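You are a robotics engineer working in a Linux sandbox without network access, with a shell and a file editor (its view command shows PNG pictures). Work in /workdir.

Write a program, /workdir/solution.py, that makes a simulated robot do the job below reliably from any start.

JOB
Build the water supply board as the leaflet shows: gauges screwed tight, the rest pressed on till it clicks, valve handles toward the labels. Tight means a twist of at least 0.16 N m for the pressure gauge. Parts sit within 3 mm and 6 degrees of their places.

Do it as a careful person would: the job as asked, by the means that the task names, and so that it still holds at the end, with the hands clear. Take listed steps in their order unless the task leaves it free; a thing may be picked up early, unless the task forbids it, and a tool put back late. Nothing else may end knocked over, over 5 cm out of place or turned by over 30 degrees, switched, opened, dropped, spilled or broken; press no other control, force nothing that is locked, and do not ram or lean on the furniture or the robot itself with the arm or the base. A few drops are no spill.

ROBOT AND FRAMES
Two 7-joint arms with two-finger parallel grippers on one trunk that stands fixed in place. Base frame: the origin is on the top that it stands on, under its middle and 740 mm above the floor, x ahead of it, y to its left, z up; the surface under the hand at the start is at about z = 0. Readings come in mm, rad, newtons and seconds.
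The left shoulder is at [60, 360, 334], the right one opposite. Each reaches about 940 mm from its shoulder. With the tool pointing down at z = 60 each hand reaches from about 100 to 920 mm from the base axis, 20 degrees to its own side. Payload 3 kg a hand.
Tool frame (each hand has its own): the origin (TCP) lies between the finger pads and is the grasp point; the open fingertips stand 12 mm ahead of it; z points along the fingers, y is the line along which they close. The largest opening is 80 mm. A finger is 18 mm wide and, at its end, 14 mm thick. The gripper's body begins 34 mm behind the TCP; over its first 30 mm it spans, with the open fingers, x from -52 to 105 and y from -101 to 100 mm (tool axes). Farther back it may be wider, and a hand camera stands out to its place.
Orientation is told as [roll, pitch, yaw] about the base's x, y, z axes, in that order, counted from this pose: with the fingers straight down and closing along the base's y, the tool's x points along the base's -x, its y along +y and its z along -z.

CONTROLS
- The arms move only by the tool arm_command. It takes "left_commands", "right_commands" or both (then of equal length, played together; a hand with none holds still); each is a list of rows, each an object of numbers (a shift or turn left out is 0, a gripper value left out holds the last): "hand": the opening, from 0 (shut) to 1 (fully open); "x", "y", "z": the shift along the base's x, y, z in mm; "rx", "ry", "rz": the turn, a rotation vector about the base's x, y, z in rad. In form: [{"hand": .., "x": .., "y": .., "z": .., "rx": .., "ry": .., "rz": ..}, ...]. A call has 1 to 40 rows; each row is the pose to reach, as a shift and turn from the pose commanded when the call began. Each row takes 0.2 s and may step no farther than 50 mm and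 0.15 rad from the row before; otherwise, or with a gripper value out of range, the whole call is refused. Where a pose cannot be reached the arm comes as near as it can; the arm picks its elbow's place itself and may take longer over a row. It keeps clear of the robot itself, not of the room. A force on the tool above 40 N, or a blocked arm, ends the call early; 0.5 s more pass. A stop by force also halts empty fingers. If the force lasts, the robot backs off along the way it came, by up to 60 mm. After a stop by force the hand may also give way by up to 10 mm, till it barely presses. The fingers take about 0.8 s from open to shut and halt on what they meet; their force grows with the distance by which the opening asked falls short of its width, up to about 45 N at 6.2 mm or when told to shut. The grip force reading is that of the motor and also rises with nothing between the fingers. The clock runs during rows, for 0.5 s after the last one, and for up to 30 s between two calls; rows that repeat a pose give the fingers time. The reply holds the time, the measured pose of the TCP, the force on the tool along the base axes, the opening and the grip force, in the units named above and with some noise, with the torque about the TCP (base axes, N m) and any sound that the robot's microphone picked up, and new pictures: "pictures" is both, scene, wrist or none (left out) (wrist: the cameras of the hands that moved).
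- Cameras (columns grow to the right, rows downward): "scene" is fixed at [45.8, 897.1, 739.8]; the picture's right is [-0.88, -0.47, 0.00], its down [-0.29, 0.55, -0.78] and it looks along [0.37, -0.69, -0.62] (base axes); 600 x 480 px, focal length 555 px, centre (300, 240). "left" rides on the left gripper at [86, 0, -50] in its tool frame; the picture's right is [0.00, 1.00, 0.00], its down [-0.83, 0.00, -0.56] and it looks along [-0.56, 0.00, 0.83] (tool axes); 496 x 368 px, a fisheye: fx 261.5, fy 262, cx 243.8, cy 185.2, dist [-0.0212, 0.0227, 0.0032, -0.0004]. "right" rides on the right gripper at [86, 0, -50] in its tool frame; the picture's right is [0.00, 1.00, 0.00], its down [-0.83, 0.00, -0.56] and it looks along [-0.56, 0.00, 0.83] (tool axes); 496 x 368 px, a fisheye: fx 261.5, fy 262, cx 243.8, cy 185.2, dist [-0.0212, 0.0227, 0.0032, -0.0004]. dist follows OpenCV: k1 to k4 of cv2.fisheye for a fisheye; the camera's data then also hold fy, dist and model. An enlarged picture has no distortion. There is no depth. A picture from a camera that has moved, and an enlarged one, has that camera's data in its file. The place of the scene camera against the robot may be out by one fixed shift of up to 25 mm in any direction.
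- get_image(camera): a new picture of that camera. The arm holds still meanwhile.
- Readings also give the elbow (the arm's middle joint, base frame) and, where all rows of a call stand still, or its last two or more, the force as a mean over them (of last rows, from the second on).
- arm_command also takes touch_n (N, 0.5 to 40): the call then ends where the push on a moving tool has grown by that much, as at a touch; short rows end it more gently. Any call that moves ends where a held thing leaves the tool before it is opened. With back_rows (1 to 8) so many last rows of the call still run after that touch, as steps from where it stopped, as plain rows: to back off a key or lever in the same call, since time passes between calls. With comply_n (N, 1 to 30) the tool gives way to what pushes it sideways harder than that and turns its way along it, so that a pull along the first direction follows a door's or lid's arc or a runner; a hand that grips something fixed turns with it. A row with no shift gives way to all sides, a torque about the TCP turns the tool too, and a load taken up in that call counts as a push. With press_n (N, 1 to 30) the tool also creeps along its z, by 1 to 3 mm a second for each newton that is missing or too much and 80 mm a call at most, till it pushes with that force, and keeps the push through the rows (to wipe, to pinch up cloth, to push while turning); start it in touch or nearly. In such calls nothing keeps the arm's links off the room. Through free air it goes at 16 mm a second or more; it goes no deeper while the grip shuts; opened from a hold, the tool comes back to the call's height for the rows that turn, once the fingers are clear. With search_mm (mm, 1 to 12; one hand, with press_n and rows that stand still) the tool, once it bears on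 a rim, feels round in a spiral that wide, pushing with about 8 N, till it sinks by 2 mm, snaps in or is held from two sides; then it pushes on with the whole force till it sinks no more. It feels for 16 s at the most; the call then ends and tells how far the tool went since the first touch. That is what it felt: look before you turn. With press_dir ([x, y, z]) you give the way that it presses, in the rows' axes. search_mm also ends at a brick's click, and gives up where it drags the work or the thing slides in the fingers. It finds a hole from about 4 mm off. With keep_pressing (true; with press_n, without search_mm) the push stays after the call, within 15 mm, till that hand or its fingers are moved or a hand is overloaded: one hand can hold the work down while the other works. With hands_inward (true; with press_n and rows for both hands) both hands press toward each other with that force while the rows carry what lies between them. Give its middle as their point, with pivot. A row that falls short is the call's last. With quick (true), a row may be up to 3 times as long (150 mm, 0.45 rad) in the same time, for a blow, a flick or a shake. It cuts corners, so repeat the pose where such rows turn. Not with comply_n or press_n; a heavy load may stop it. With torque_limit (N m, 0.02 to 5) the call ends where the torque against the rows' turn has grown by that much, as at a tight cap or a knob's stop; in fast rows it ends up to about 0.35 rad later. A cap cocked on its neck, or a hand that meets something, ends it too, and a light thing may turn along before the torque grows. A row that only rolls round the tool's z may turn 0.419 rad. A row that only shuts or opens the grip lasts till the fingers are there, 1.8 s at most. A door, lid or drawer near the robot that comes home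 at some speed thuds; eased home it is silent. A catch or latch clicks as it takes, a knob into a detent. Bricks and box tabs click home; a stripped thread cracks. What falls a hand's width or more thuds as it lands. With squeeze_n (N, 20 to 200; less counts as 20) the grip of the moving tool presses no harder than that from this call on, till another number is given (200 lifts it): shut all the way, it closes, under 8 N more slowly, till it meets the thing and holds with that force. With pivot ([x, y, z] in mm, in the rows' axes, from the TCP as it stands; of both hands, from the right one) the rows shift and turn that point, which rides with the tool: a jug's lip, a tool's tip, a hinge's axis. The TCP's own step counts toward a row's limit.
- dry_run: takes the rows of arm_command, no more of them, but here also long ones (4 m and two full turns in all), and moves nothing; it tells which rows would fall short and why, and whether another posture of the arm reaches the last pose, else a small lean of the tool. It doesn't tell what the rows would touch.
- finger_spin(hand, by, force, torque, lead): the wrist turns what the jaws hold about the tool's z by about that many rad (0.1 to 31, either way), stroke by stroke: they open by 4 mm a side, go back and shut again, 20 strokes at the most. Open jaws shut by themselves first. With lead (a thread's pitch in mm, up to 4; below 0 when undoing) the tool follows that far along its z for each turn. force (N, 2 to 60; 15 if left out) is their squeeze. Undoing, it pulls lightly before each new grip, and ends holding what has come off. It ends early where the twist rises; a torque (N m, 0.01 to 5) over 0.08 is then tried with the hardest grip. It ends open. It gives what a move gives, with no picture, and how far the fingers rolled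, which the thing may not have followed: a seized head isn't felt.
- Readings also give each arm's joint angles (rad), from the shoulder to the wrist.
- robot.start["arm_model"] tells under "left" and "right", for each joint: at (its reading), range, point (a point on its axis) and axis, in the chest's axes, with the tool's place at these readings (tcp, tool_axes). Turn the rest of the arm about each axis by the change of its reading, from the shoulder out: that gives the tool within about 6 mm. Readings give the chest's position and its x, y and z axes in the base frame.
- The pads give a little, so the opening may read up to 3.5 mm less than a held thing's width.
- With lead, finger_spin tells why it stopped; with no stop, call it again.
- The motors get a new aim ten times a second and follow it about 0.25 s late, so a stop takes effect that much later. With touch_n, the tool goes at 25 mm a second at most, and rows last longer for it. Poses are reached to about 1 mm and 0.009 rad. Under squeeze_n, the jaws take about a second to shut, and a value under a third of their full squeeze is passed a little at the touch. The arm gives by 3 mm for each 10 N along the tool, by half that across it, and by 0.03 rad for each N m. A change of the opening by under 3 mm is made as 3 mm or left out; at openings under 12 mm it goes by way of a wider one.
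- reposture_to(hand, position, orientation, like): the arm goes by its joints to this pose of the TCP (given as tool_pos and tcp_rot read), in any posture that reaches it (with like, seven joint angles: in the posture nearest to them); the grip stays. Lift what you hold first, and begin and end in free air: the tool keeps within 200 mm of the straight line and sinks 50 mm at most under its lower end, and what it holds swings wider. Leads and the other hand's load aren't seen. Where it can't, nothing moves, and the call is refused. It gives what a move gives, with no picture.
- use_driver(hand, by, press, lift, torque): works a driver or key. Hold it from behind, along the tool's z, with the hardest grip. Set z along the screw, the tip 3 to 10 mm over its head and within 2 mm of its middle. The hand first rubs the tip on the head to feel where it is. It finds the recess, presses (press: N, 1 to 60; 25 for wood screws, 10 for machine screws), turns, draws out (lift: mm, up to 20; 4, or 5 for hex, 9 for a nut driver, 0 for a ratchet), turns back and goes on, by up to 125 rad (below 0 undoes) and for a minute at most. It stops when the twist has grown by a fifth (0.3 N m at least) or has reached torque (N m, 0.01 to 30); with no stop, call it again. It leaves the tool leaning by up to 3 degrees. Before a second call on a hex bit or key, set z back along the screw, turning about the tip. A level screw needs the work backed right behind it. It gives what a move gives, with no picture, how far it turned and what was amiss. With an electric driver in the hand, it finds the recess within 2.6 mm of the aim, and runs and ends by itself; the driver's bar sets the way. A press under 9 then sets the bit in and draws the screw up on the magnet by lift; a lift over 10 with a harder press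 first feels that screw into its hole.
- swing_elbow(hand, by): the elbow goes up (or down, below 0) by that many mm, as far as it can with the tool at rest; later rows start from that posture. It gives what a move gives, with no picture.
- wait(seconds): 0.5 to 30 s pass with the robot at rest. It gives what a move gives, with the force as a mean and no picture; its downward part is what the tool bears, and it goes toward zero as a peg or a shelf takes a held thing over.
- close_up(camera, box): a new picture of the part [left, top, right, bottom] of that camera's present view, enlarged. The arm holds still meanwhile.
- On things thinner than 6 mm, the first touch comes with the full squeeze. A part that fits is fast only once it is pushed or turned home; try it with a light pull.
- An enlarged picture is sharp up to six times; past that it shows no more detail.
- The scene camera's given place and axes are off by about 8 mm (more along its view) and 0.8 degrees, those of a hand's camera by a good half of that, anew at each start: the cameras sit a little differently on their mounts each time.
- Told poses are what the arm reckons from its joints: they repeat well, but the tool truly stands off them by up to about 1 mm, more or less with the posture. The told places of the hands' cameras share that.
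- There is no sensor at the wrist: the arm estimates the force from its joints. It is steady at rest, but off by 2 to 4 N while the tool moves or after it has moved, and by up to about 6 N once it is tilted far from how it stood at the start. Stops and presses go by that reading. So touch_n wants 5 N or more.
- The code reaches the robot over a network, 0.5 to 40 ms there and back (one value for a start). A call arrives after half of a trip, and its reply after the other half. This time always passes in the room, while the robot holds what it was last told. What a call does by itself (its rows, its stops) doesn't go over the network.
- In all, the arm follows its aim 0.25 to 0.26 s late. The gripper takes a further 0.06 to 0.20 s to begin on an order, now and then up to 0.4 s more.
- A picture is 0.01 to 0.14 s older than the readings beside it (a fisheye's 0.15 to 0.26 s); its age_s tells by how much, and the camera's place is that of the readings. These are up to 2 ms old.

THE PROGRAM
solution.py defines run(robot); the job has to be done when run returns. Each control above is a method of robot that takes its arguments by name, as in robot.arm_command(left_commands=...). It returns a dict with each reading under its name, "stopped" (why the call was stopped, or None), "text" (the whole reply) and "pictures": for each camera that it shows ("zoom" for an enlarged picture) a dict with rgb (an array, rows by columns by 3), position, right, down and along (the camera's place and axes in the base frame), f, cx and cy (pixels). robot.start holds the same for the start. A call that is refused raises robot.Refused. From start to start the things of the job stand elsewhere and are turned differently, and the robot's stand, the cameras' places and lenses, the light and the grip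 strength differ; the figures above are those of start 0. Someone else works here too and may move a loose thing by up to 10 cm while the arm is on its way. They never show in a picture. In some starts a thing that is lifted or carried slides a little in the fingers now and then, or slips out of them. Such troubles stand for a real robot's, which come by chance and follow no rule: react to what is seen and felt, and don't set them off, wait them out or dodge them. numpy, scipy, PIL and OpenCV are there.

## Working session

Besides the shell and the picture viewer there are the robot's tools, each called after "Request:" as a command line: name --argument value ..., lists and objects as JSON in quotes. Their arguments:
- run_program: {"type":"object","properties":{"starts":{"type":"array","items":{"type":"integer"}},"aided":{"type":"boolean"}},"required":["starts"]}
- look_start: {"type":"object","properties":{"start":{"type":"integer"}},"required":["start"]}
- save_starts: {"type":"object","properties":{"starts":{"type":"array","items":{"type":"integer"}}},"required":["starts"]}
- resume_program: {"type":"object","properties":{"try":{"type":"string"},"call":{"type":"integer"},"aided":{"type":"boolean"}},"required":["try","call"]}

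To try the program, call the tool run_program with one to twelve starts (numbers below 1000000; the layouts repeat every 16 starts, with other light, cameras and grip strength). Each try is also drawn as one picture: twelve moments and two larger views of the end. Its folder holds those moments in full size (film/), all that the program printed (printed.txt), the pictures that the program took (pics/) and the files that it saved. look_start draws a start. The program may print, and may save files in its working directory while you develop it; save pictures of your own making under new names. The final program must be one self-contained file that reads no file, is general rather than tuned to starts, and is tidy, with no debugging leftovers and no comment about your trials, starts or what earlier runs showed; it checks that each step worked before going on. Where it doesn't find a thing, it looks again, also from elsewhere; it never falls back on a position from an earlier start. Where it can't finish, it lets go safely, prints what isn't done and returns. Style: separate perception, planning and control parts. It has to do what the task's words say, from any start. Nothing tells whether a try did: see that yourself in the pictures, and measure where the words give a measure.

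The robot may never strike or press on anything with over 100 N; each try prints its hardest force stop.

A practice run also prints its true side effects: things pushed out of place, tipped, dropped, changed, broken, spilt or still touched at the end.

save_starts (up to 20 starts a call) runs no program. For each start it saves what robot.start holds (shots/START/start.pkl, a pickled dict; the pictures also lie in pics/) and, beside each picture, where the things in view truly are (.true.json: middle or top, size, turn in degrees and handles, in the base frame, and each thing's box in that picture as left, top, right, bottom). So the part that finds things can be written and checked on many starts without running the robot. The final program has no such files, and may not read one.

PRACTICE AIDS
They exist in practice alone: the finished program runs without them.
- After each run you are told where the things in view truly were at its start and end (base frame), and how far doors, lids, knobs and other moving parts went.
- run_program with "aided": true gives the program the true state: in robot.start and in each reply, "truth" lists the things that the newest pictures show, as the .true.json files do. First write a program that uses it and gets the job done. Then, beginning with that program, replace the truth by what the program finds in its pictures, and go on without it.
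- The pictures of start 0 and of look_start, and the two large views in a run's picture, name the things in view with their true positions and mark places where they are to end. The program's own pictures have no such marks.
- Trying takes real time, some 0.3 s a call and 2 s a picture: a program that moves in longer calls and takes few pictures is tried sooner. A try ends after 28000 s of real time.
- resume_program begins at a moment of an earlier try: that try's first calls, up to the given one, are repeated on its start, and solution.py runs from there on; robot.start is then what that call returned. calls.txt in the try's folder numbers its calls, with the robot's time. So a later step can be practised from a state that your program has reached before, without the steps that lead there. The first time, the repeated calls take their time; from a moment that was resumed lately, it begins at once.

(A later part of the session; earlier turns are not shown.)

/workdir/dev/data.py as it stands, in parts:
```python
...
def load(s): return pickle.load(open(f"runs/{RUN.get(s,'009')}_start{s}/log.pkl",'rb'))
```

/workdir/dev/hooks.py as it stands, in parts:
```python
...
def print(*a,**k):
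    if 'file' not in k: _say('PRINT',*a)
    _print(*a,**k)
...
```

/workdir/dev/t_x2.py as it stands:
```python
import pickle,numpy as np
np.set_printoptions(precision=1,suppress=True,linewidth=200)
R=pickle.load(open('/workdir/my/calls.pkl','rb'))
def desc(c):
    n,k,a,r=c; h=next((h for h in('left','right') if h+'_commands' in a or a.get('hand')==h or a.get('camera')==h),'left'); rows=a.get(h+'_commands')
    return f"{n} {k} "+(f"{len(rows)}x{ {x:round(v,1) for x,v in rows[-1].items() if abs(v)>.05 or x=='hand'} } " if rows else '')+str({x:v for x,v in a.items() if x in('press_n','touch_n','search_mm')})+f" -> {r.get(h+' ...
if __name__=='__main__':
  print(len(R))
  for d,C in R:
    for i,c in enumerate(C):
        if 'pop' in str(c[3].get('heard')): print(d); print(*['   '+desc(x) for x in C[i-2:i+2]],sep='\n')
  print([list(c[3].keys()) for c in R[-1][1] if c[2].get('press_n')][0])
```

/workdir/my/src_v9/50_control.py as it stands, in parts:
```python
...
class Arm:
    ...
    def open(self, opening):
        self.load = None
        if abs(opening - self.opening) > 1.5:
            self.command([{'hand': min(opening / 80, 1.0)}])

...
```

```bash
cd /workdir; export OMP_NUM_THREADS=1; cat > dev/t_x7.py <<'E'
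import pickle,numpy as np,collections
np.set_printoptions(precision=1,suppress=True,linewidth=250)
R=pickle.load(open('/workdir/my/calls.pkl','rb'))
out=[]
for d,C in R:
    for i,c in enumerate(C[:-3]):
        n,k,a,r=c
        if a.get('press_n')!=8: continue
        h='left' if 'left_commands' in a else 'right'
        if len(a[h+'_commands'])==10:
            j=next((j for j in range(i+1,min(len(C),i+30)) if C[j][2].get('press_n')==8),None)
            if j is None: continue
            p=np.array(r[h+'_tool_pos'])
            big=max(np.abs(C[x][3][h+'_force']).max() for x in (i-1,i,j-1,j))>12 or any(x[3].get('heard') or 'limit' in str(x[3].get('stopped')) for x in C[i-1:j+2])
            pre=np.array(C[i-2][3][h+'_tool_pos']); end=np.array(C[j+2][3][h+'_tool_pos']) 
            out.append((h[0],round(p[0]/20),round(p[1]/20),f"{'**' if big else '  '} {d[:3]} {d[-2:]} {h[0]} {p} yaw{np.degrees(r[h+'_tcp_rot'][2]):5.0f} q{np.array(r[h+'_joint angles'])} w{r[h+'_grip_width']} off{(pre-end)[:2]}"))
for o in sorted(out):
    if o[0]=='l': print(o[3])
print(sum(o[0]=='r' for o in out),'right')
E
python dev/t_x7.py | cut -c1-200
```

```text
   032 34 l [224.4 -36.8 106.5] yaw -165 q[-0.3  0.7  1.3  2.5 -1.1  0.7 -1. ] w46.8 off[ 1.2 -0.5]
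   032 42 l [224.5 -36.7 106.5] yaw -135 q[-0.2  0.5  1.3  2.6 -1.   0.6 -0.5] w47.0 off[-0.8  0.4]
   036 74 l [224.3 -37.1 105.5] yaw  165 q[-0.2  0.5  1.2  2.6 -0.9  0.6 -1.6] w47.2 off[-0.2 -1.8]
   032 33 l [273.4  13.4 105.7] yaw  -75 q[ 0.7  0.1  0.3  2.7 -0.1  0.4 -0.2] w46.8 off[-0.5  1.6]
   032 46 l [274.4  12.1 106.3] yaw  -75 q[ 1.1  0.1 -0.1  2.7  0.   0.4 -0.3] w47.2 off[0.1 0.2]
   033 46 l [274.3  12.5 105.9] yaw  -45 q[ 0.2  0.1  0.8  2.7 -0.2  0.4  0.4] w47.2 off[-1.2  0.1]
   033 49 l [273.8  12.9 106.7] yaw  -45 q[ 0.8  0.1  0.2  2.7 -0.   0.4  0.3] w46.7 off[-0.7  0.6]
   033 57 l [274.4  13.1 106.6] yaw -135 q[ 0.5  0.1  0.5  2.7 -0.1  0.4 -1.3] w47.2 off[0.  0.3]
   034 61 l [273.9  13.2 106. ] yaw  -90 q[ 0.6  0.1  0.4  2.7 -0.1  0.4 -0.5] w47.2 off[0.  1.2]
   034 62 l [274.5  13.6 105.8] yaw -135 q[-0.   0.1  1.   2.7 -0.3  0.4 -1.1] w46.9 off[0.3 0.7]
   034 65 l [273.1  13.6 105.9] yaw  -30 q[ 0.6  0.1  0.4  2.7 -0.1  0.4  0.6] w47.1 off[-1.8 -0.4]
   034 67 l [273.5  13.  106. ] yaw -135 q[ 0.4  0.1  0.5  2.7 -0.1  0.4 -1.2] w47.4 off[-0.4 -0.8]
   034 70 l [273.9  13.  106. ] yaw -135 q[ 0.4  0.1  0.6  2.7 -0.1  0.4 -1.2] w46.9 off[ 0.8 -0.5]
   036 73 l [274.1  14.  105.5] yaw -165 q[ 0.2  0.1  0.8  2.7 -0.2  0.4 -1.7] w47.3 off[ 1.7 -0.6]
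   036 77 l [274.3  12.1 106.1] yaw  -75 q[ 0.5  0.1  0.5  2.7 -0.1  0.4 -0.2] w46.9 off[0.4 0. ]
   036 78 l [273.2  13.8 106. ] yaw  -45 q[ 0.2  0.1  0.8  2.7 -0.2  0.4  0.4] w47.3 off[-1.3  1.3]
** 032 45 l [274.3  13.2 104.8] yaw -105 q[ 0.1  0.1  0.8  2.7 -0.3  0.4 -0.6] w47.0 off[0.1 1.2]
   032 27 l [273.7 113.7 106.9] yaw  -75 q[ 0.3 -0.1  0.6  3.   0.3  0.3 -0.7] w47.0 off[0.2 2.2]
   032 32 l [273.1 113.3 106.3] yaw  -15 q[ 0.3 -0.1  0.6  3.   0.2  0.3  0.4] w47.0 off[-0.9 -0.1]
   036 64 l [274.7 113.9 105.6] yaw -135 q[-0.1 -0.2  1.2  2.9  0.6  0.3 -1.9] w47.2 off[1.3 1.2]
** 033 48 l [273.7 112.9 107. ] yaw -135 q[-0.1 -0.2  1.2  2.9  0.6  0.4 -1.9] w46.6 off[0.4 0.2]
** 034 59 l [274.  112.6 105.5] yaw -135 q[-0.2 -0.2  1.2  2.9  0.6  0.4 -1.9] w47.3 off[0.1 0.3]
   032 42 l [336.1 -37.  106.2] yaw -135 q[ 0.   0.4  0.9  2.4 -0.6  0.5 -1. ] w47.3 off[-1.1 -0.1]
   034 58 l [336.8 -36.4 104.9] yaw -165 q[ 0.8  0.2  0.2  2.5 -0.1  0.5 -1.9] w47.0 off[0.8 0.8]
   036 74 l [336.4 -36.9 106.1] yaw -165 q[ 0.   0.4  0.9  2.4 -0.6  0.5 -1.5] w47.2 off[ 1.7 -0.2]
   032 25 l [386.1  13.1 105.5] yaw  165 q[ 0.6  0.2  0.2  2.5 -0.1  0.4 -2.5] w47.2 off[ 0.8 -0.4]
   032 45 l [386.2  12.9 105.8] yaw  -60 q[ 0.3  0.3  0.5  2.5 -0.3  0.5 -0. ] w46.8 off[0. 0.]
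   032 46 l [386.7  12.7 106.2] yaw  -59 q[ 0.2  0.3  0.6  2.5 -0.3  0.5  0. ] w46.8 off[0.4 1. ]
   033 46 l [386.9  12.8 106.6] yaw -105 q[ 0.4  0.2  0.4  2.5 -0.2  0.5 -0.9] w47.2 off[-0.7  0.3]
   033 49 l [385.5  13.7 106.7] yaw  -60 q[ 0.2  0.3  0.6  2.5 -0.4  0.5  0. ] w46.7 off[0.8 0.9]
   033 51 l [384.9  12.9 105.8] yaw   14 q[ 1.2  0.2 -0.4  2.5  0.2  0.5  0.9] w47.2 off[-2.1 -1. ]
   033 52 l [385.6  12.6 104.9] yaw  -90 q[-0.   0.3  0.8  2.5 -0.5  0.5 -0.4] w47.0 off[0.4 0.4]
   033 54 l [387.   13.3 105.6] yaw -165 q[ 0.3  0.3  0.5  2.5 -0.3  0.5 -1.9] w47.2 off[1.6 0.4]
   033 57 l [386.8  13.1 106.1] yaw -166 q[ 0.3  0.2  0.4  2.5 -0.2  0.5 -1.9] w47.2 off[0.9 1.3]
   034 62 l [386.   13.7 106.4] yaw -105 q[ 0.3  0.2  0.5  2.5 -0.2  0.5 -0.8] w47.4 off[-0.5  1.2]
   034 65 l [386.1  12.7 106.1] yaw  -90 q[-0.   0.3  0.8  2.5 -0.5  0.5 -0.4] w46.8 off[ 0.  -0.5]
   034 67 l [385.2  13.2 106.7] yaw  -90 q[ 0.5  0.2  0.3  2.5 -0.2  0.4 -0.7] w47.1 off[-0.8  1. ]
   034 68 l [386.1  13.4 106.4] yaw  -90 q[-0.   0.3  0.8  2.5 -0.5  0.5 -0.4] w46.8 off[ 0.7 -0.1]
   034 70 l [385.7  13.7 105.9] yaw  -60 q[ 0.2  0.3  0.6  2.5 -0.3  0.5  0. ] w47.2 off[0.3 1.1]
   036 70 l [385.9  13.  106.1] yaw -164 q[ 1.3  0.2 -0.5  2.5  0.3  0.4 -2.2] w47.2 off[0.4 0.8]
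   036 78 l [386.5  13.2 105.9] yaw -165 q[ 0.4  0.2  0.4  2.5 -0.2  0.5 -1.9] w47.1 off[0.2 1.2]
** 036 77 l [387.   11.8 106.1] yaw  -90 q[-0.   0.3  0.8  2.5 -0.5  0.5 -0.4] w46.9 off[0.7 1.3]
   034 63 l [386.1  64.3 106.1] yaw  -76 q[-0.1  0.2  0.8  2.6 -0.4  0.4 -0.3] w47.2 off[ 0.5 -0.4]
   032 32 l [385.9 113.6 106.3] yaw  -75 q[ 0.4  0.1  0.3  2.7 -0.1  0.4 -0.6] w47.4 off[ 0.  -0.7]
   032 39 l [386.  113.4 106.3] yaw -135 q[ 0.3  0.1  0.3  2.7 -0.1  0.4 -1.7] w47.1 off[1.2 1.8]
   033 48 l [385.3 113.9 105.7] yaw  -75 q[ 0.2  0.1  0.4  2.7 -0.1  0.4 -0.6] w46.6 off[-0.8  1. ]
   033 55 l [387.5 113.4 107. ] yaw -135 q[ 1.   0.1 -0.3  2.7  0.1  0.4 -1.7] w47.1 off[1.6 0.8]
   034 59 l [385.9 112.4 105.8] yaw -165 q[-0.1  0.1  0.7  2.7 -0.2  0.4 -2.1] w47.3 off[ 0.6 -0.7]
   034 64 l [385.8 114.6 106.3] yaw  -75 q[ 0.2  0.1  0.4  2.7 -0.1  0.4 -0.6] w46.8 off[-0.4  1.9]
   036 64 l [386.  113.8 105.8] yaw  -75 q[ 0.2  0.1  0.4  2.7 -0.1  0.4 -0.6] w47.2 off[-0.3 -0.2]
   036 71 l [387.4 114.6 105.5] yaw -135 q[ 0.9  0.1 -0.3  2.7  0.1  0.4 -1.8] w47.1 off[1.5 1.6]
** 032 40 l [384.9 163.1 105.9] yaw  -15 q[-0.4  0.   0.9  2.8 -0.1  0.3  0.3] w47.1 off[-2.7  0.8]
** 033 40 l [386.6 163.3 105.9] yaw  -45 q[-0.7  0.1  1.2  2.8 -0.1  0.3 -0.1] w47.4 off[-2.4 -0.6]
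** 033 56 l [386.  163.3 104.1] yaw  -45 q[-0.4  0.   0.9  2.8 -0.1  0.3 -0.2] w47.2 off[-0.8  1.4]
** 036 72 l [386.1 162.8 105. ] yaw  -45 q[-0.4  0.   0.9  2.8 -0.1  0.3 -0.2] w46.8 off[-1.2  0.1]
   032 44 l [386.2 212.7 105.9] yaw  -75 q[ 0.2 -0.   0.2  2.8 -0.   0.3 -0.8] w47.4 off[ 0.2 -0.3]
   033 53 l [385.  213.9 106. ] yaw  -45 q[ 0.3 -0.   0.1  2.9  0.   0.3 -0.4] w47.3 off[-2.6  1.9]
   034 60 l [385.9 213.1 106.5] yaw  -60 q[ 0.4 -0.  -0.   2.9 -0.   0.3 -0.6] w46.8 off[ 0.2 -0.3]
   036 69 l [385.4 213.3 106.1] yaw  -75 q[ 0.6 -0.  -0.1  2.9 -0.   0.3 -0.9] w47.0 off[-1.1  0.1]
   036 76 l [387.3 212.  106.5] yaw  -60 q[ 0.5 -0.  -0.1  2.9 -0.   0.3 -0.6] w46.9 off[-0.3 -0.1]
36 right
```

```bash
cd /workdir; export OMP_NUM_THREADS=1; cat > dev/t_x8.py <<'E'
import pickle,numpy as np,sys
sys.path.insert(0,'/workdir/dev')
from t_x2 import desc,R
np.set_printoptions(precision=2,suppress=True,linewidth=250)
R=dict(R)
for d,a,b in (('033_start56',750,768),('032_start40',808,826)):
    for c in R[d]:
        if a<=c[0]<=b and 'left_tool_pos' in c[3]: print(desc(c)[:150].replace('arm_command',''),np.array(c[3]['left_joint angles']),np.degrees(c[3]['left_tcp_rot']).round(1))
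E
python dev/t_x8.py | cut -c1-240
```

```text
751  2x{'x': -0.2, 'y': 0.2, 'z': -15.0} {} -> [386.0, 163.3, 147.3] F[0.7, 0.6, -1.5] w47.2   [-0.29 -0.18  0.9   2.78  0.32  0.5  -0.47] [ -0.2  -0.1 -44.9]
753  2x{'x': -1.0, 'y': 0.9, 'z': -0.8} {} -> [384.8, 164.3, 146.2] F[0.9, 0.3, -2.0] w47.2   [-0.3  -0.19  0.91  2.78  0.29  0.5  -0.45] [  0.4   0.3 -44.9]
754  3x{'x': 3.7, 'y': 3.5, 'z': -28.7} {} -> [388.5, 167.4, 117.0] F[0.5, 1.2, -0.8] w47.2   [-0.4  -0.04  0.95  2.79  0.08  0.37 -0.31] [ -0.1  -0.1 -44.8]
755  7x{'y': 0.4, 'z': -15.5} {'touch_n': 8} -> [388.7, 167.8, 110.6] F[0.3, 1.6, -0.5] w47.2  STOP [-0.42  0.    0.95  2.79 -0.    0.35 -0.25] [ -0.1  -0.1 -44.9]
756  2x{'z': 3.0} {} -> [389.0, 168.0, 113.6] F[0.0, 1.0, -1.7] w47.2   [-0.41 -0.01  0.95  2.79  0.04  0.36 -0.28] [ -0.1   0.  -44.9]
757  2x{'x': -4.0, 'y': -3.8} {} -> [384.7, 164.1, 113.8] F[0.2, 0.6, -1.9] w47.2   [-0.4  -0.02  0.96  2.79  0.06  0.36 -0.28] [ -0.1   0.  -44.8]
758  5x{'x': 0.3, 'y': 0.1, 'z': -12.3} {'touch_n': 8} -> [385.3, 163.6, 105.9] F[16.0, -3.4, -29.3] w47.2  STOP [-0.41  0.03  0.94  2.79 -0.08  0.34 -0.18] [  0.    0.  -44.8]
759  10x{} {'press_n': 8} -> [386.0, 163.3, 104.1] F[6.9, -0.5, -7.3] w47.2   [-0.42  0.04  0.94  2.79 -0.1   0.33 -0.17] [ -0.1  -0.2 -45. ]
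760  1x{'hand': 0.8} {} -> [385.2, 164.2, 101.3] F[0.5, 0.2, -0.6] w60.1   [-0.41  0.06  0.92  2.79 -0.16  0.33 -0.12] [  0.3   0.2 -45. ]
761  4x{'z': 45.6} {} -> [384.9, 164.4, 146.9] F[0.5, 0.9, -1.7] w60.1   [-0.3  -0.19  0.91  2.78  0.31  0.5  -0.47] [  0.2   0.  -45. ]
763  2x{'x': 0.5, 'y': -0.7, 'z': -10.6} {} -> [385.6, 163.2, 136.9] F[1.1, 1.4, -0.7] w60.1   [-0.34 -0.14  0.94  2.78  0.25  0.46 -0.42] [  0.2   0.1 -45.1]
764  13x{'x': -0.2, 'y': 0.5, 'z': -30.6} {'touch_n': 8} -> [385.1, 163.8, 105.6] F[0.9, 0.8, -0.9] w60.1   [-0.43  0.03  0.96  2.79 -0.07  0.34 -0.2 ] [ -0.3   0.2 -45. ]
765  2x{'hand': 0.0} {} -> [385.2, 164.0, 105.6] F[1.0, 0.7, -0.7] w46.8   [-0.43  0.03  0.96  2.79 -0.07  0.34 -0.2 ] [ -0.2   0.2 -45. ]
766  8x{} {'press_n': 8} -> [385.6, 163.9, 105.3] F[6.1, 2.4, -3.1] w46.8   [-0.43  0.04  0.95  2.79 -0.09  0.34 -0.18] [  0.    0.1 -45.2]
767 finger_spin {} -> [385.7, 162.6, 111.6] F[2.3, -0.5, -4.6] w46.8 pop STOP [-1.08  0.02  1.61  2.79 -0.07  0.35 -3.56] [ -0.2   0.  121.8]
768  1x{'hand': 0.8} {} -> [385.5, 162.7, 111.2] F[0.4, 1.1, -1.2] w59.8   [-1.08  0.02  1.61  2.79 -0.07  0.35 -3.56] [ -0.3   0.1 121.8]
808  5x{'x': -0.2, 'y': 0.2, 'z': -65.3} {} -> [385.8, 163.4, 146.7] F[-0.5, 0.1, 0.3] w47.1   [-0.28 -0.18  0.89  2.78  0.3   0.5   0.07] [  0.    0.1 -14.8]
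810  2x{'x': -1.7, 'y': -0.4, 'z': 0.4} {} -> [384.1, 163.2, 146.8] F[0.1, -0.6, 0.0] w47.1   [-0.28 -0.19  0.89  2.78  0.3   0.5   0.07] [  0.    0.1 -14.8]
811  3x{'x': 1.3, 'y': 4.6, 'z': -28.7} {} -> [385.1, 168.1, 118.5] F[-0.8, 0.0, -0.2] w47.1   [-0.37 -0.05  0.93  2.8   0.12  0.38  0.19] [  0.    0.1 -14.8]
812  7x{'x': 0.3, 'y': -0.3, 'z': -16.4} {'touch_n': 8} -> [385.9, 167.5, 111.1] F[-1.9, 0.3, 4.0] w47.1  STOP [-0.39 -0.01  0.93  2.79  0.02  0.35  0.26] [  0.    0.1 -14.8]
813  2x{'z': 3.0} {} -> [385.4, 167.6, 114.3] F[-1.4, -0.5, 0.5] w47.1   [-0.38 -0.03  0.93  2.8   0.07  0.36  0.23] [  0.    0.1 -14.8]
814  2x{'x': -1.3, 'y': -4.6, 'z': -0.2} {} -> [383.7, 163.2, 114.0] F[-0.7, 0.3, 0.1] w47.1   [-0.38 -0.02  0.94  2.79  0.05  0.36  0.25] [  0.    0.1 -14.8]
815  5x{'x': 0.4, 'y': -0.2, 'z': -11.9} {'touch_n': 8} -> [385.2, 163.2, 105.9] F[1.5, 0.2, 0.3] w47.1 pop STOP [-0.39  0.03  0.92  2.79 -0.07  0.34  0.33] [ -0.1   0.  -14.8]
816  10x{} {'press_n': 8} -> [384.9, 163.1, 105.9] F[1.2, 3.9, 6.7] w47.1   [-0.39  0.03  0.92  2.79 -0.07  0.34  0.34] [  0.    0.  -14.7]
817  1x{'z': np.float64(1.4)} {} -> [384.7, 163.1, 105.9] F[3.8, 2.6, -0.3] w47.1   [-0.39  0.03  0.92  2.79 -0.07  0.33  0.34] [  0.   -0.2 -14.7]
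818  1x{'hand': 0.8} {} -> [384.5, 163.2, 106.0] F[1.1, 1.0, 1.2] w60.3 snap  [-0.39  0.03  0.92  2.79 -0.07  0.33  0.34] [  0.   -0.2 -14.7]
819  4x{'z': 41.2} {} -> [384.0, 162.6, 147.1] F[-0.2, -0.6, 0.3] w60.3   [-0.28 -0.19  0.89  2.79  0.31  0.49  0.07] [  0.   -0.2 -14.7]
821  2x{'x': 0.5, 'y': 0.5, 'z': -10.0} {} -> [384.9, 163.0, 137.2] F[0.1, 0.7, 1.4] w60.3   [-0.31 -0.14  0.92  2.79  0.26  0.45  0.11] [  0.   -0.2 -14.7]
822  13x{'x': -0.4, 'y': 0.1, 'z': -30.1} {'touch_n': 8} -> [384.1, 162.9, 107.2] F[-0.1, -1.1, 1.2] w60.3   [-0.4   0.02  0.94  2.79 -0.05  0.33  0.33] [  0.   -0.2 -14.7]
823  2x{'hand': 0.0} {} -> [384.4, 163.1, 107.3] F[7.4, 0.2, -6.8] w47.1   [-0.4   0.02  0.93  2.79 -0.05  0.35  0.33] [  0.1   0.4 -14.6]
824  8x{} {'press_n': 8} -> [385.0, 163.2, 106.5] F[-2.2, 0.0, 8.5] w46.9   [-0.4   0.03  0.93  2.79 -0.06  0.34  0.32] [  0.    0.2 -15.1]
825 finger_spin {} -> [386.3, 162.4, 109.0] F[2.1, 2.2, -1.3] w46.7 pop STOP [-0.46  0.02  1.    2.78 -0.04  0.35 -3.27] [  0.    0.  139.7]
826  1x{'hand': 0.8} {} -> [386.4, 162.4, 109.3] F[0.9, 0.7, 0.7] w59.8   [-0.46  0.02  1.    2.79 -0.05  0.35 -3.26] [ -0.2   0.1 139.6]
```

```bash
cd /workdir; cat src/25_kinematics.py; sed -n 1,230p src/40_planning.py
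```

```text
# ======================================================================================================
# Kinematics
# ======================================================================================================

def link(joint, angle):
    """The pose of a link in the one before it, for each angle."""
    angle = np.asarray(angle, float)
    c, s, zero = np.cos(angle), np.sin(angle), np.zeros(angle.shape)
    ct, st, offset = np.cos(LINK_TWIST[joint]), np.sin(LINK_TWIST[joint]), LINK_OFFSET[joint]
    entries = [c, -s, zero, zero + LINK_LENGTH[joint], s * ct, c * ct, zero - st, zero - st * offset,
               s * st, c * st, zero + ct, zero + ct * offset, zero, zero, zero, zero + 1]
    return np.stack(entries, -1).reshape(angle.shape + (4, 4))


def joint_signs(hand):
    return np.where(np.arange(7) % 2, (1, 1, 1, -1, 1, -1, 1), -SIDE[hand])


def arm_base(hand):
    return shift(60, 360 * SIDE[hand])


def link_poses(hand, joints):
    """The poses of the base, the seven links and the tool."""
    angles = joints * joint_signs(hand) + JOINT_ZERO
    poses = [arm_base(hand)]
    for joint in range(7):
        poses.append(poses[-1] @ link(joint, angles[..., joint]))
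    return poses + [poses[-1] @ FLANGE_TO_TOOL]


def tool_pose(hand, joints):
    return link_poses(hand, joints)[-1]


def to_end(joints):
    return np.minimum(joints - JOINT_LOW, JOINT_HIGH - joints)


def postures(hand, T, count=48):
    """Joint angles that bring the tool to a pose, in closed form for a spread of last-joint angles."""
    last = np.linspace(JOINT_LOW[6], JOINT_HIGH[6], count + 2)[1:-1] * -SIDE[hand]
    wrist = inverse(arm_base(hand)) @ T @ inverse(FLANGE_TO_TOOL) @ np.linalg.inv(link(6, last))
    shoulder = np.einsum('nji,nj->ni', wrist[:, :3, :3], LINK_OFFSET[0] * UP - wrist[:, :3, 3])
    upper, lower, crank = LINK_OFFSET[2], LINK_OFFSET[4], LINK_LENGTH[3]
    a, b = np.hypot(upper, crank), np.hypot(lower, crank)
    found = []
    with np.errstate(invalid='ignore'):
        elbow = (np.arccos((a * a + b * b - (shoulder ** 2).sum(1)) / (2 * a * b))
                 + np.arctan2(upper, crank) + np.arctan2(lower, crank) - 2 * np.pi)
        seen = carry(np.linalg.inv(link(3, np.nan_to_num(elbow)) @ link(4, 0.0)), -upper * UP)
        rise = np.arcsin(seen[:, 2] / np.hypot(shoulder[:, 0], shoulder[:, 1]))
    for sixth in np.array([rise, np.pi - rise]) - heading(shoulder.T):
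        fifth = heading(seen.T) - heading(np.einsum('nij,nj->in', link(5, sixth)[:, :3, :3], shoulder))
        R = wrist[:, :3, :3] @ (link(3, elbow) @ link(4, fifth) @ link(5, sixth))[:, :3, :3].transpose(0, 2, 1)
        for k in (1, -1):
            found.append(np.stack([np.arctan2(k * R[:, 1, 2], k * R[:, 0, 2]), k * np.arccos(R[:, 2, 2].clip(-1, 1)),
                                   np.arctan2(k * R[:, 2, 1], -k * R[:, 2, 0]), elbow, fifth, sixth, last], 1))
    joints = ((np.concatenate(found) - JOINT_ZERO) * joint_signs(hand) - JOINT_LOW) % (2 * np.pi) + JOINT_LOW
    return joints[(to_end(joints) > JOINT_SLACK).all(1)]


BALL_RADII = np.array([ball[3] for balls in LINK_BALLS.values() for ball in balls], float)
BALL_LINKS = np.array([index for index, balls in LINK_BALLS.items() for _ in balls])


def ball_centres(hand, joints):
    poses = link_poses(hand, joints)
    return np.concatenate([carry(poses[index], np.array(balls)[:, :3]) for index, balls in LINK_BALLS.items()], -2)


def arm_body(hand, joints):
    """The links of an arm, without the hand."""
    balls = zip(ball_centres(hand, joints)[BALL_LINKS < 8], BALL_RADII)
    return Body(lathe('grey', (-r, 0.45 * r), (-0.4 * r, r), (0.4 * r, r), (r, 0.45 * r), sides=8).moved(pose(centre))
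                for centre, r in balls)


FINGERS_DOWN = turn(EY, np.pi)
CAMERA_MOUNT = pose((86, 0, -50), axes_from((-0.562, 0, 0.827), EY))
FEET = {hand: ARM_FOOT.moved(arm_base(hand)) for hand in HANDS}
TRUNK = MAST + FEET['left'] + FEET['right']
# The robot won't take a hand close to the columns of its arms.
COLUMNS = Body(s for foot in FEET.values() for s in foot.solids if s.is_round).grown(27)
KEEP_OFF = TRUNK + COLUMNS


# ======================================================================================================
# Planning
# ======================================================================================================

class Bench:
    """What is known of the workplace."""

    def __init__(self, board):
        self.board = board
        self.pegboard = NOTHING
        self.loose = []
        self.fitted = {}

    def seat(self, place):
        return self.board @ shift(ROW_X[place.row], 0, CLIP_FLOOR) @ place.seat

    def missing(self, kind):
        """How many parts of a kind are still needed and not yet found."""
        needed = sum(place.kind is kind and place not in self.fitted for place in PLACES)
        return max(0, needed - sum(part.kind is kind for part in self.loose))

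    def furniture(self):
        return (LEAFLET + NEXT_BENCH).moved(self.board)

    def things(self, but=()):
        """All that lies on the bench."""
        parts = [part for part in [*self.fitted.values(), *self.loose] if part not in but]
        return sum((part.body for part in parts), (BOARD_BASE + BOARD_LABELS).moved(self.board) + self.pegboard)

    def obstacles(self, but=()):
        return self.things(but) + self.furniture() + BENCH_TOP.moved(self.board)

    def to_edge(self, points):
        """How far each point is inside the bench's edge."""
        flat = carry(inverse(self.board), points)[..., :2]
        return np.minimum(flat - BENCH_LOW, BENCH_HIGH - flat).min(-1)

    def hazard(self, points):
        """How likely a part that falls from each point is to tumble off the bench, from 0 to about 1."""
        return np.exp(-self.to_edge(points).clip(-30) / (points[..., 2].clip(30) ** 1.5 / 11))

    def finished(self):
        """The parts as they will stand on the finished board."""
        return sum((place.kind.body.moved(self.seat(place)) for place in PLACES), NOTHING)

    def grid(self, pitch, border):
        """Points spread over the bench top."""
        xs, ys = (np.linspace(low + border, high - border, int(round((high - low - 2 * border) / pitch)) + 1)
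                  for low, high in zip(BENCH_LOW, BENCH_HIGH))
        return carry(self.board, np.array([(x, y, 0) for y in ys for x in xs]))


JOINT_WEIGHT = np.array([1.2, 1.2, 0.8, 0.8, 0.5, 0.5, 0.3])
HOME = np.array([0.0, -0.45, 0.0, 2.2, 0.0, 1.35, 0.0])
PARKED = np.array([0.45, -0.3, -1.3, 1.9, 0.0, 1.44, 0.0])
ROOM_LOW, ROOM_HIGH = np.array([-330, -880, 0]), np.array([950, 880, 1150])
MARGIN = 12


def joint_distance(a, b):
    return np.linalg.norm((a - b) * JOINT_WEIGHT, axis=-1)


def binding(joints):
    """How near a posture is to those that the robot shuns: the forearm on its side, with the wrist straight or the
    elbow folded."""
    straight, folded = ramp(np.abs(joints[..., 5]), 0.7, 0.4), ramp(joints[..., 3], 2.7, 2.86)
    return ramp(np.abs(np.sin(joints[..., 4])), 0.65, 0.85) * np.maximum(straight, folded)


def strain(joints):
    """How awkward a posture is: joints near their ends, or the elbow and the forearm twisted."""
    twisted = 0.25 * joints[..., 2] ** 2 + 0.1 * joints[..., 4] ** 2
    return (0.15 / (to_end(joints) + 0.02)).sum(-1) + twisted + binding(joints)


@dataclass
class Way:
    """Poses for the tool to go straight through, and the posture in which the arm starts on them."""
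    poses: list
    posture: np.ndarray
    cost: float


class Space:
    """The room of one arm while the other rests. In transit all of the arm stays above the floor height."""

    def __init__(self, hand, bench, obstacles, other_joints=PARKED, floor=68):
        self.hand, self.bench, self.floor = hand, bench, floor
        solids = (obstacles + MAST + FEET[OTHER[hand]]).solids
        self.tall = Body(s for s in solids if s.corners[:, 2].max() > floor)
        self.low = Body(s for s in solids if floor / 2 < s.corners[:, 2].max() <= floor)
        self.other = ball_centres(OTHER[hand], other_joints)
        self.load, self.middle = np.zeros((0, 3)), None

    def beside(self, other_joints):
        space = copy.copy(self)
        space.other = ball_centres(OTHER[self.hand], other_joints)
        return space

    def carrying(self, kind, grasp):
        space = copy.copy(self)
        space.load, space.middle = (carry(inverse(grasp.local), points) for points in (kind.samples, kind.middle))
        return space

    def room(self, joints, in_transit=True):
        """For each posture, the least distance from the arm to anything; at work, the hand doesn't count."""
        centres = np.concatenate([ball_centres(self.hand, joints), carry(tool_pose(self.hand, joints), self.load)], 1)
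        radii, links = np.r_[BALL_RADII, [10] * len(self.load)], np.r_[BALL_LINKS, [8] * len(self.load)]
        chosen = links < (9 if in_transit else 8)
        centres, radii, links = centres[:, chosen], radii[chosen], links[chosen]
        gaps = np.minimum((centres - ROOM_LOW).min(-1), (ROOM_HIGH - centres).min(-1))
        floor = self.floor - MARGIN if in_transit else self.floor / 2 - MARGIN
        gaps[:, links > 2] = np.minimum(gaps, centres[..., 2] - floor)[:, links > 2]
        for mine, body in ((links > 0, self.tall), (links > 4, FEET[self.hand]),
                           (links == 8, COLUMNS) if in_transit else (links > 2, self.low)):
            gaps[:, mine] = np.minimum(gaps[:, mine], body.distance(centres[:, mine], 120))
        for mine, theirs, their_radii in ((links >= 7, centres[:, links <= 3], radii[links <= 3]),
                                          (links > 2, self.other[None], BALL_RADII)):
            apart = np.linalg.norm(centres[:, mine, None] - theirs[:, None], axis=-1) - their_radii
            gaps[:, mine] = np.minimum(gaps[:, mine], apart.min(-1))
        return (gaps - radii).min(1)

    def load_at(self, joints):
        return carry(tool_pose(self.hand, joints), self.middle)

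    def lowered(self, joints, ends, along, chance):
        """The postures, changed to hold the load low between the ends, and more or less toward the bench's middle."""
        start, goal = self.load_at(ends)
        targets = start + along * (goal - start)
        targets += chance.uniform(0, 0.6, along.shape) ** 2 * (self.bench.board[:3, 3] - targets)
        targets += chance.normal(0, 50, targets.shape)
        targets[:, 2] = self.floor + 25 + chance.exponential(60, len(targets))
        for _ in range(5):
            at = self.load_at(joints)
            slope = np.stack([self.load_at(joints + 0.01 * step) - at for step in np.eye(7)], -1) / 0.01
            joints = joints + np.einsum('nij,nj->ni', np.linalg.pinv(slope), targets - at).clip(-0.3, 0.3)
        return joints

    def step_costs(self, nodes):
        """The cost of the step between each two postures: its length, and what a slip on the way would risk."""
        costs = joint_distance(nodes[:, None], nodes) + 0.2
        if self.middle is not None:
            line = self.load_at(np.linspace(nodes[:, None], nodes, 7))
            hazards = self.bench.hazard((line[1:] + line[:-1]) / 2)
            lengths = np.linalg.norm(np.diff(line, axis=0), axis=-1) + 10 * costs
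            costs += (hazards * lengths).sum(0) / 15
        return costs

    def reach(self, poses, near, from_transit=True):
        """The best way for the tool to go straight through the poses, or None."""
        options = postures(self.hand, poses[0])
        if len(options):
            options = options[self.room(options, from_transit) > (MARGIN if from_transit else MARGIN / 2)]
        if not len(options):
            return None
        latest, cost = options, strain(options)
        for T in poses[1:]:
            further = postures(self.hand, T, 144)
            if not len(further):
                return None
            steps = joint_distance(latest[:, None], further)
            latest = further[steps.argmin(1)]
            blocked = (steps.min(1) > 0.8) | (self.room(latest, in_transit=False) < MARGIN / 2)
            cost = cost + strain(latest) / len(poses) + 100 * blocked
        cost = np.where(cost < 10, cost + joint_distance(options, near), np.inf)
        return Way(poses, options[cost.argmin()], cost.min()) if cost.min() < np.inf else None

    def route(self, start, goal, chance, direct=True):
        """Postures to pass through, the goal last, or None."""
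        ends = np.array([start, goal])
        tight = self.room(ends) - 2

        def free(a, b):
            steps = np.linspace(a, b, int(joint_distance(a, b) / 0.03) + 3)
            margin = (tight + 40 * joint_distance(steps[:, None], ends)).min(1).clip(None, MARGIN)
            return (self.room(steps) > margin).all()

        if direct and self.middle is None and free(start, goal):
            return [goal]
        for scatter in (0.15, 0.3, 0.45, 0.6):
            along, homeward = chance.uniform(-0.3, 1.3, (250, 1)).clip(0, 1), chance.uniform(0, 1, (250, 1))
            vias = start + along * (goal - start)
            vias += homeward * (HOME - vias) * (0.5, 1, 1, 1, 1, 1, 0) + chance.normal(0, scatter, vias.shape)
            if self.middle is not None:
                low = np.arange(250) % 5 > 0
                vias[low] = self.lowered(vias[low], ends, along[low], chance)
            vias = vias.clip(JOINT_LOW + 0.15, JOINT_HIGH - 0.15)
            vias = vias[(self.room(vias) > 2 * MARGIN) & (binding(vias) < 0.7)]
            nodes = np.concatenate([ends, vias[:45 if self.middle is None else 80]])
            costs = self.step_costs(nodes)
            costs[0, 1] *= direct
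            way = shortest_way(nodes, costs, free)
            if way:
                return way
        return None


def shortest_way(nodes, costs, free):
    """The nodes that lead most cheaply from the first to the second, in steps that are free; or None."""
    checked = set()
    for _ in range(200):
        before = dijkstra(costs, indices=0, return_predecessors=True)[1]
        if before[1] < 0:
            break
        way = [1]
        while way[0]:
            way.insert(0, before[way[0]])
        for a, b in zip(way, way[1:]):
            if (a, b) not in checked and not free(nodes[a], nodes[b]):
                costs[a, b] = costs[b, a] = 0
                break
            checked.add((a, b))
        else:
            return list(nodes[way[1:]])
    return None


def plan_look(space, near, points, distance, blockers, earlier=(), azimuths=range(0, 360, 30), elevations=(56, 72)):
    """A posture from which the hand's camera sees the points, from another side than the earlier eyes did."""
    target, options = points.mean(0), []
    for azimuth, elevation in itertools.product(azimuths, elevations):
        level = carry(turn(UP, azimuth * DEG), EX)
        outward = level * np.cos(elevation * DEG) + UP * np.sin(elevation * DEG)
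        eye = target + distance * outward
        if eye[0] < 70:
            continue
        apart = min([angle_between(outward, other - target) for other in earlier], default=np.pi)
```

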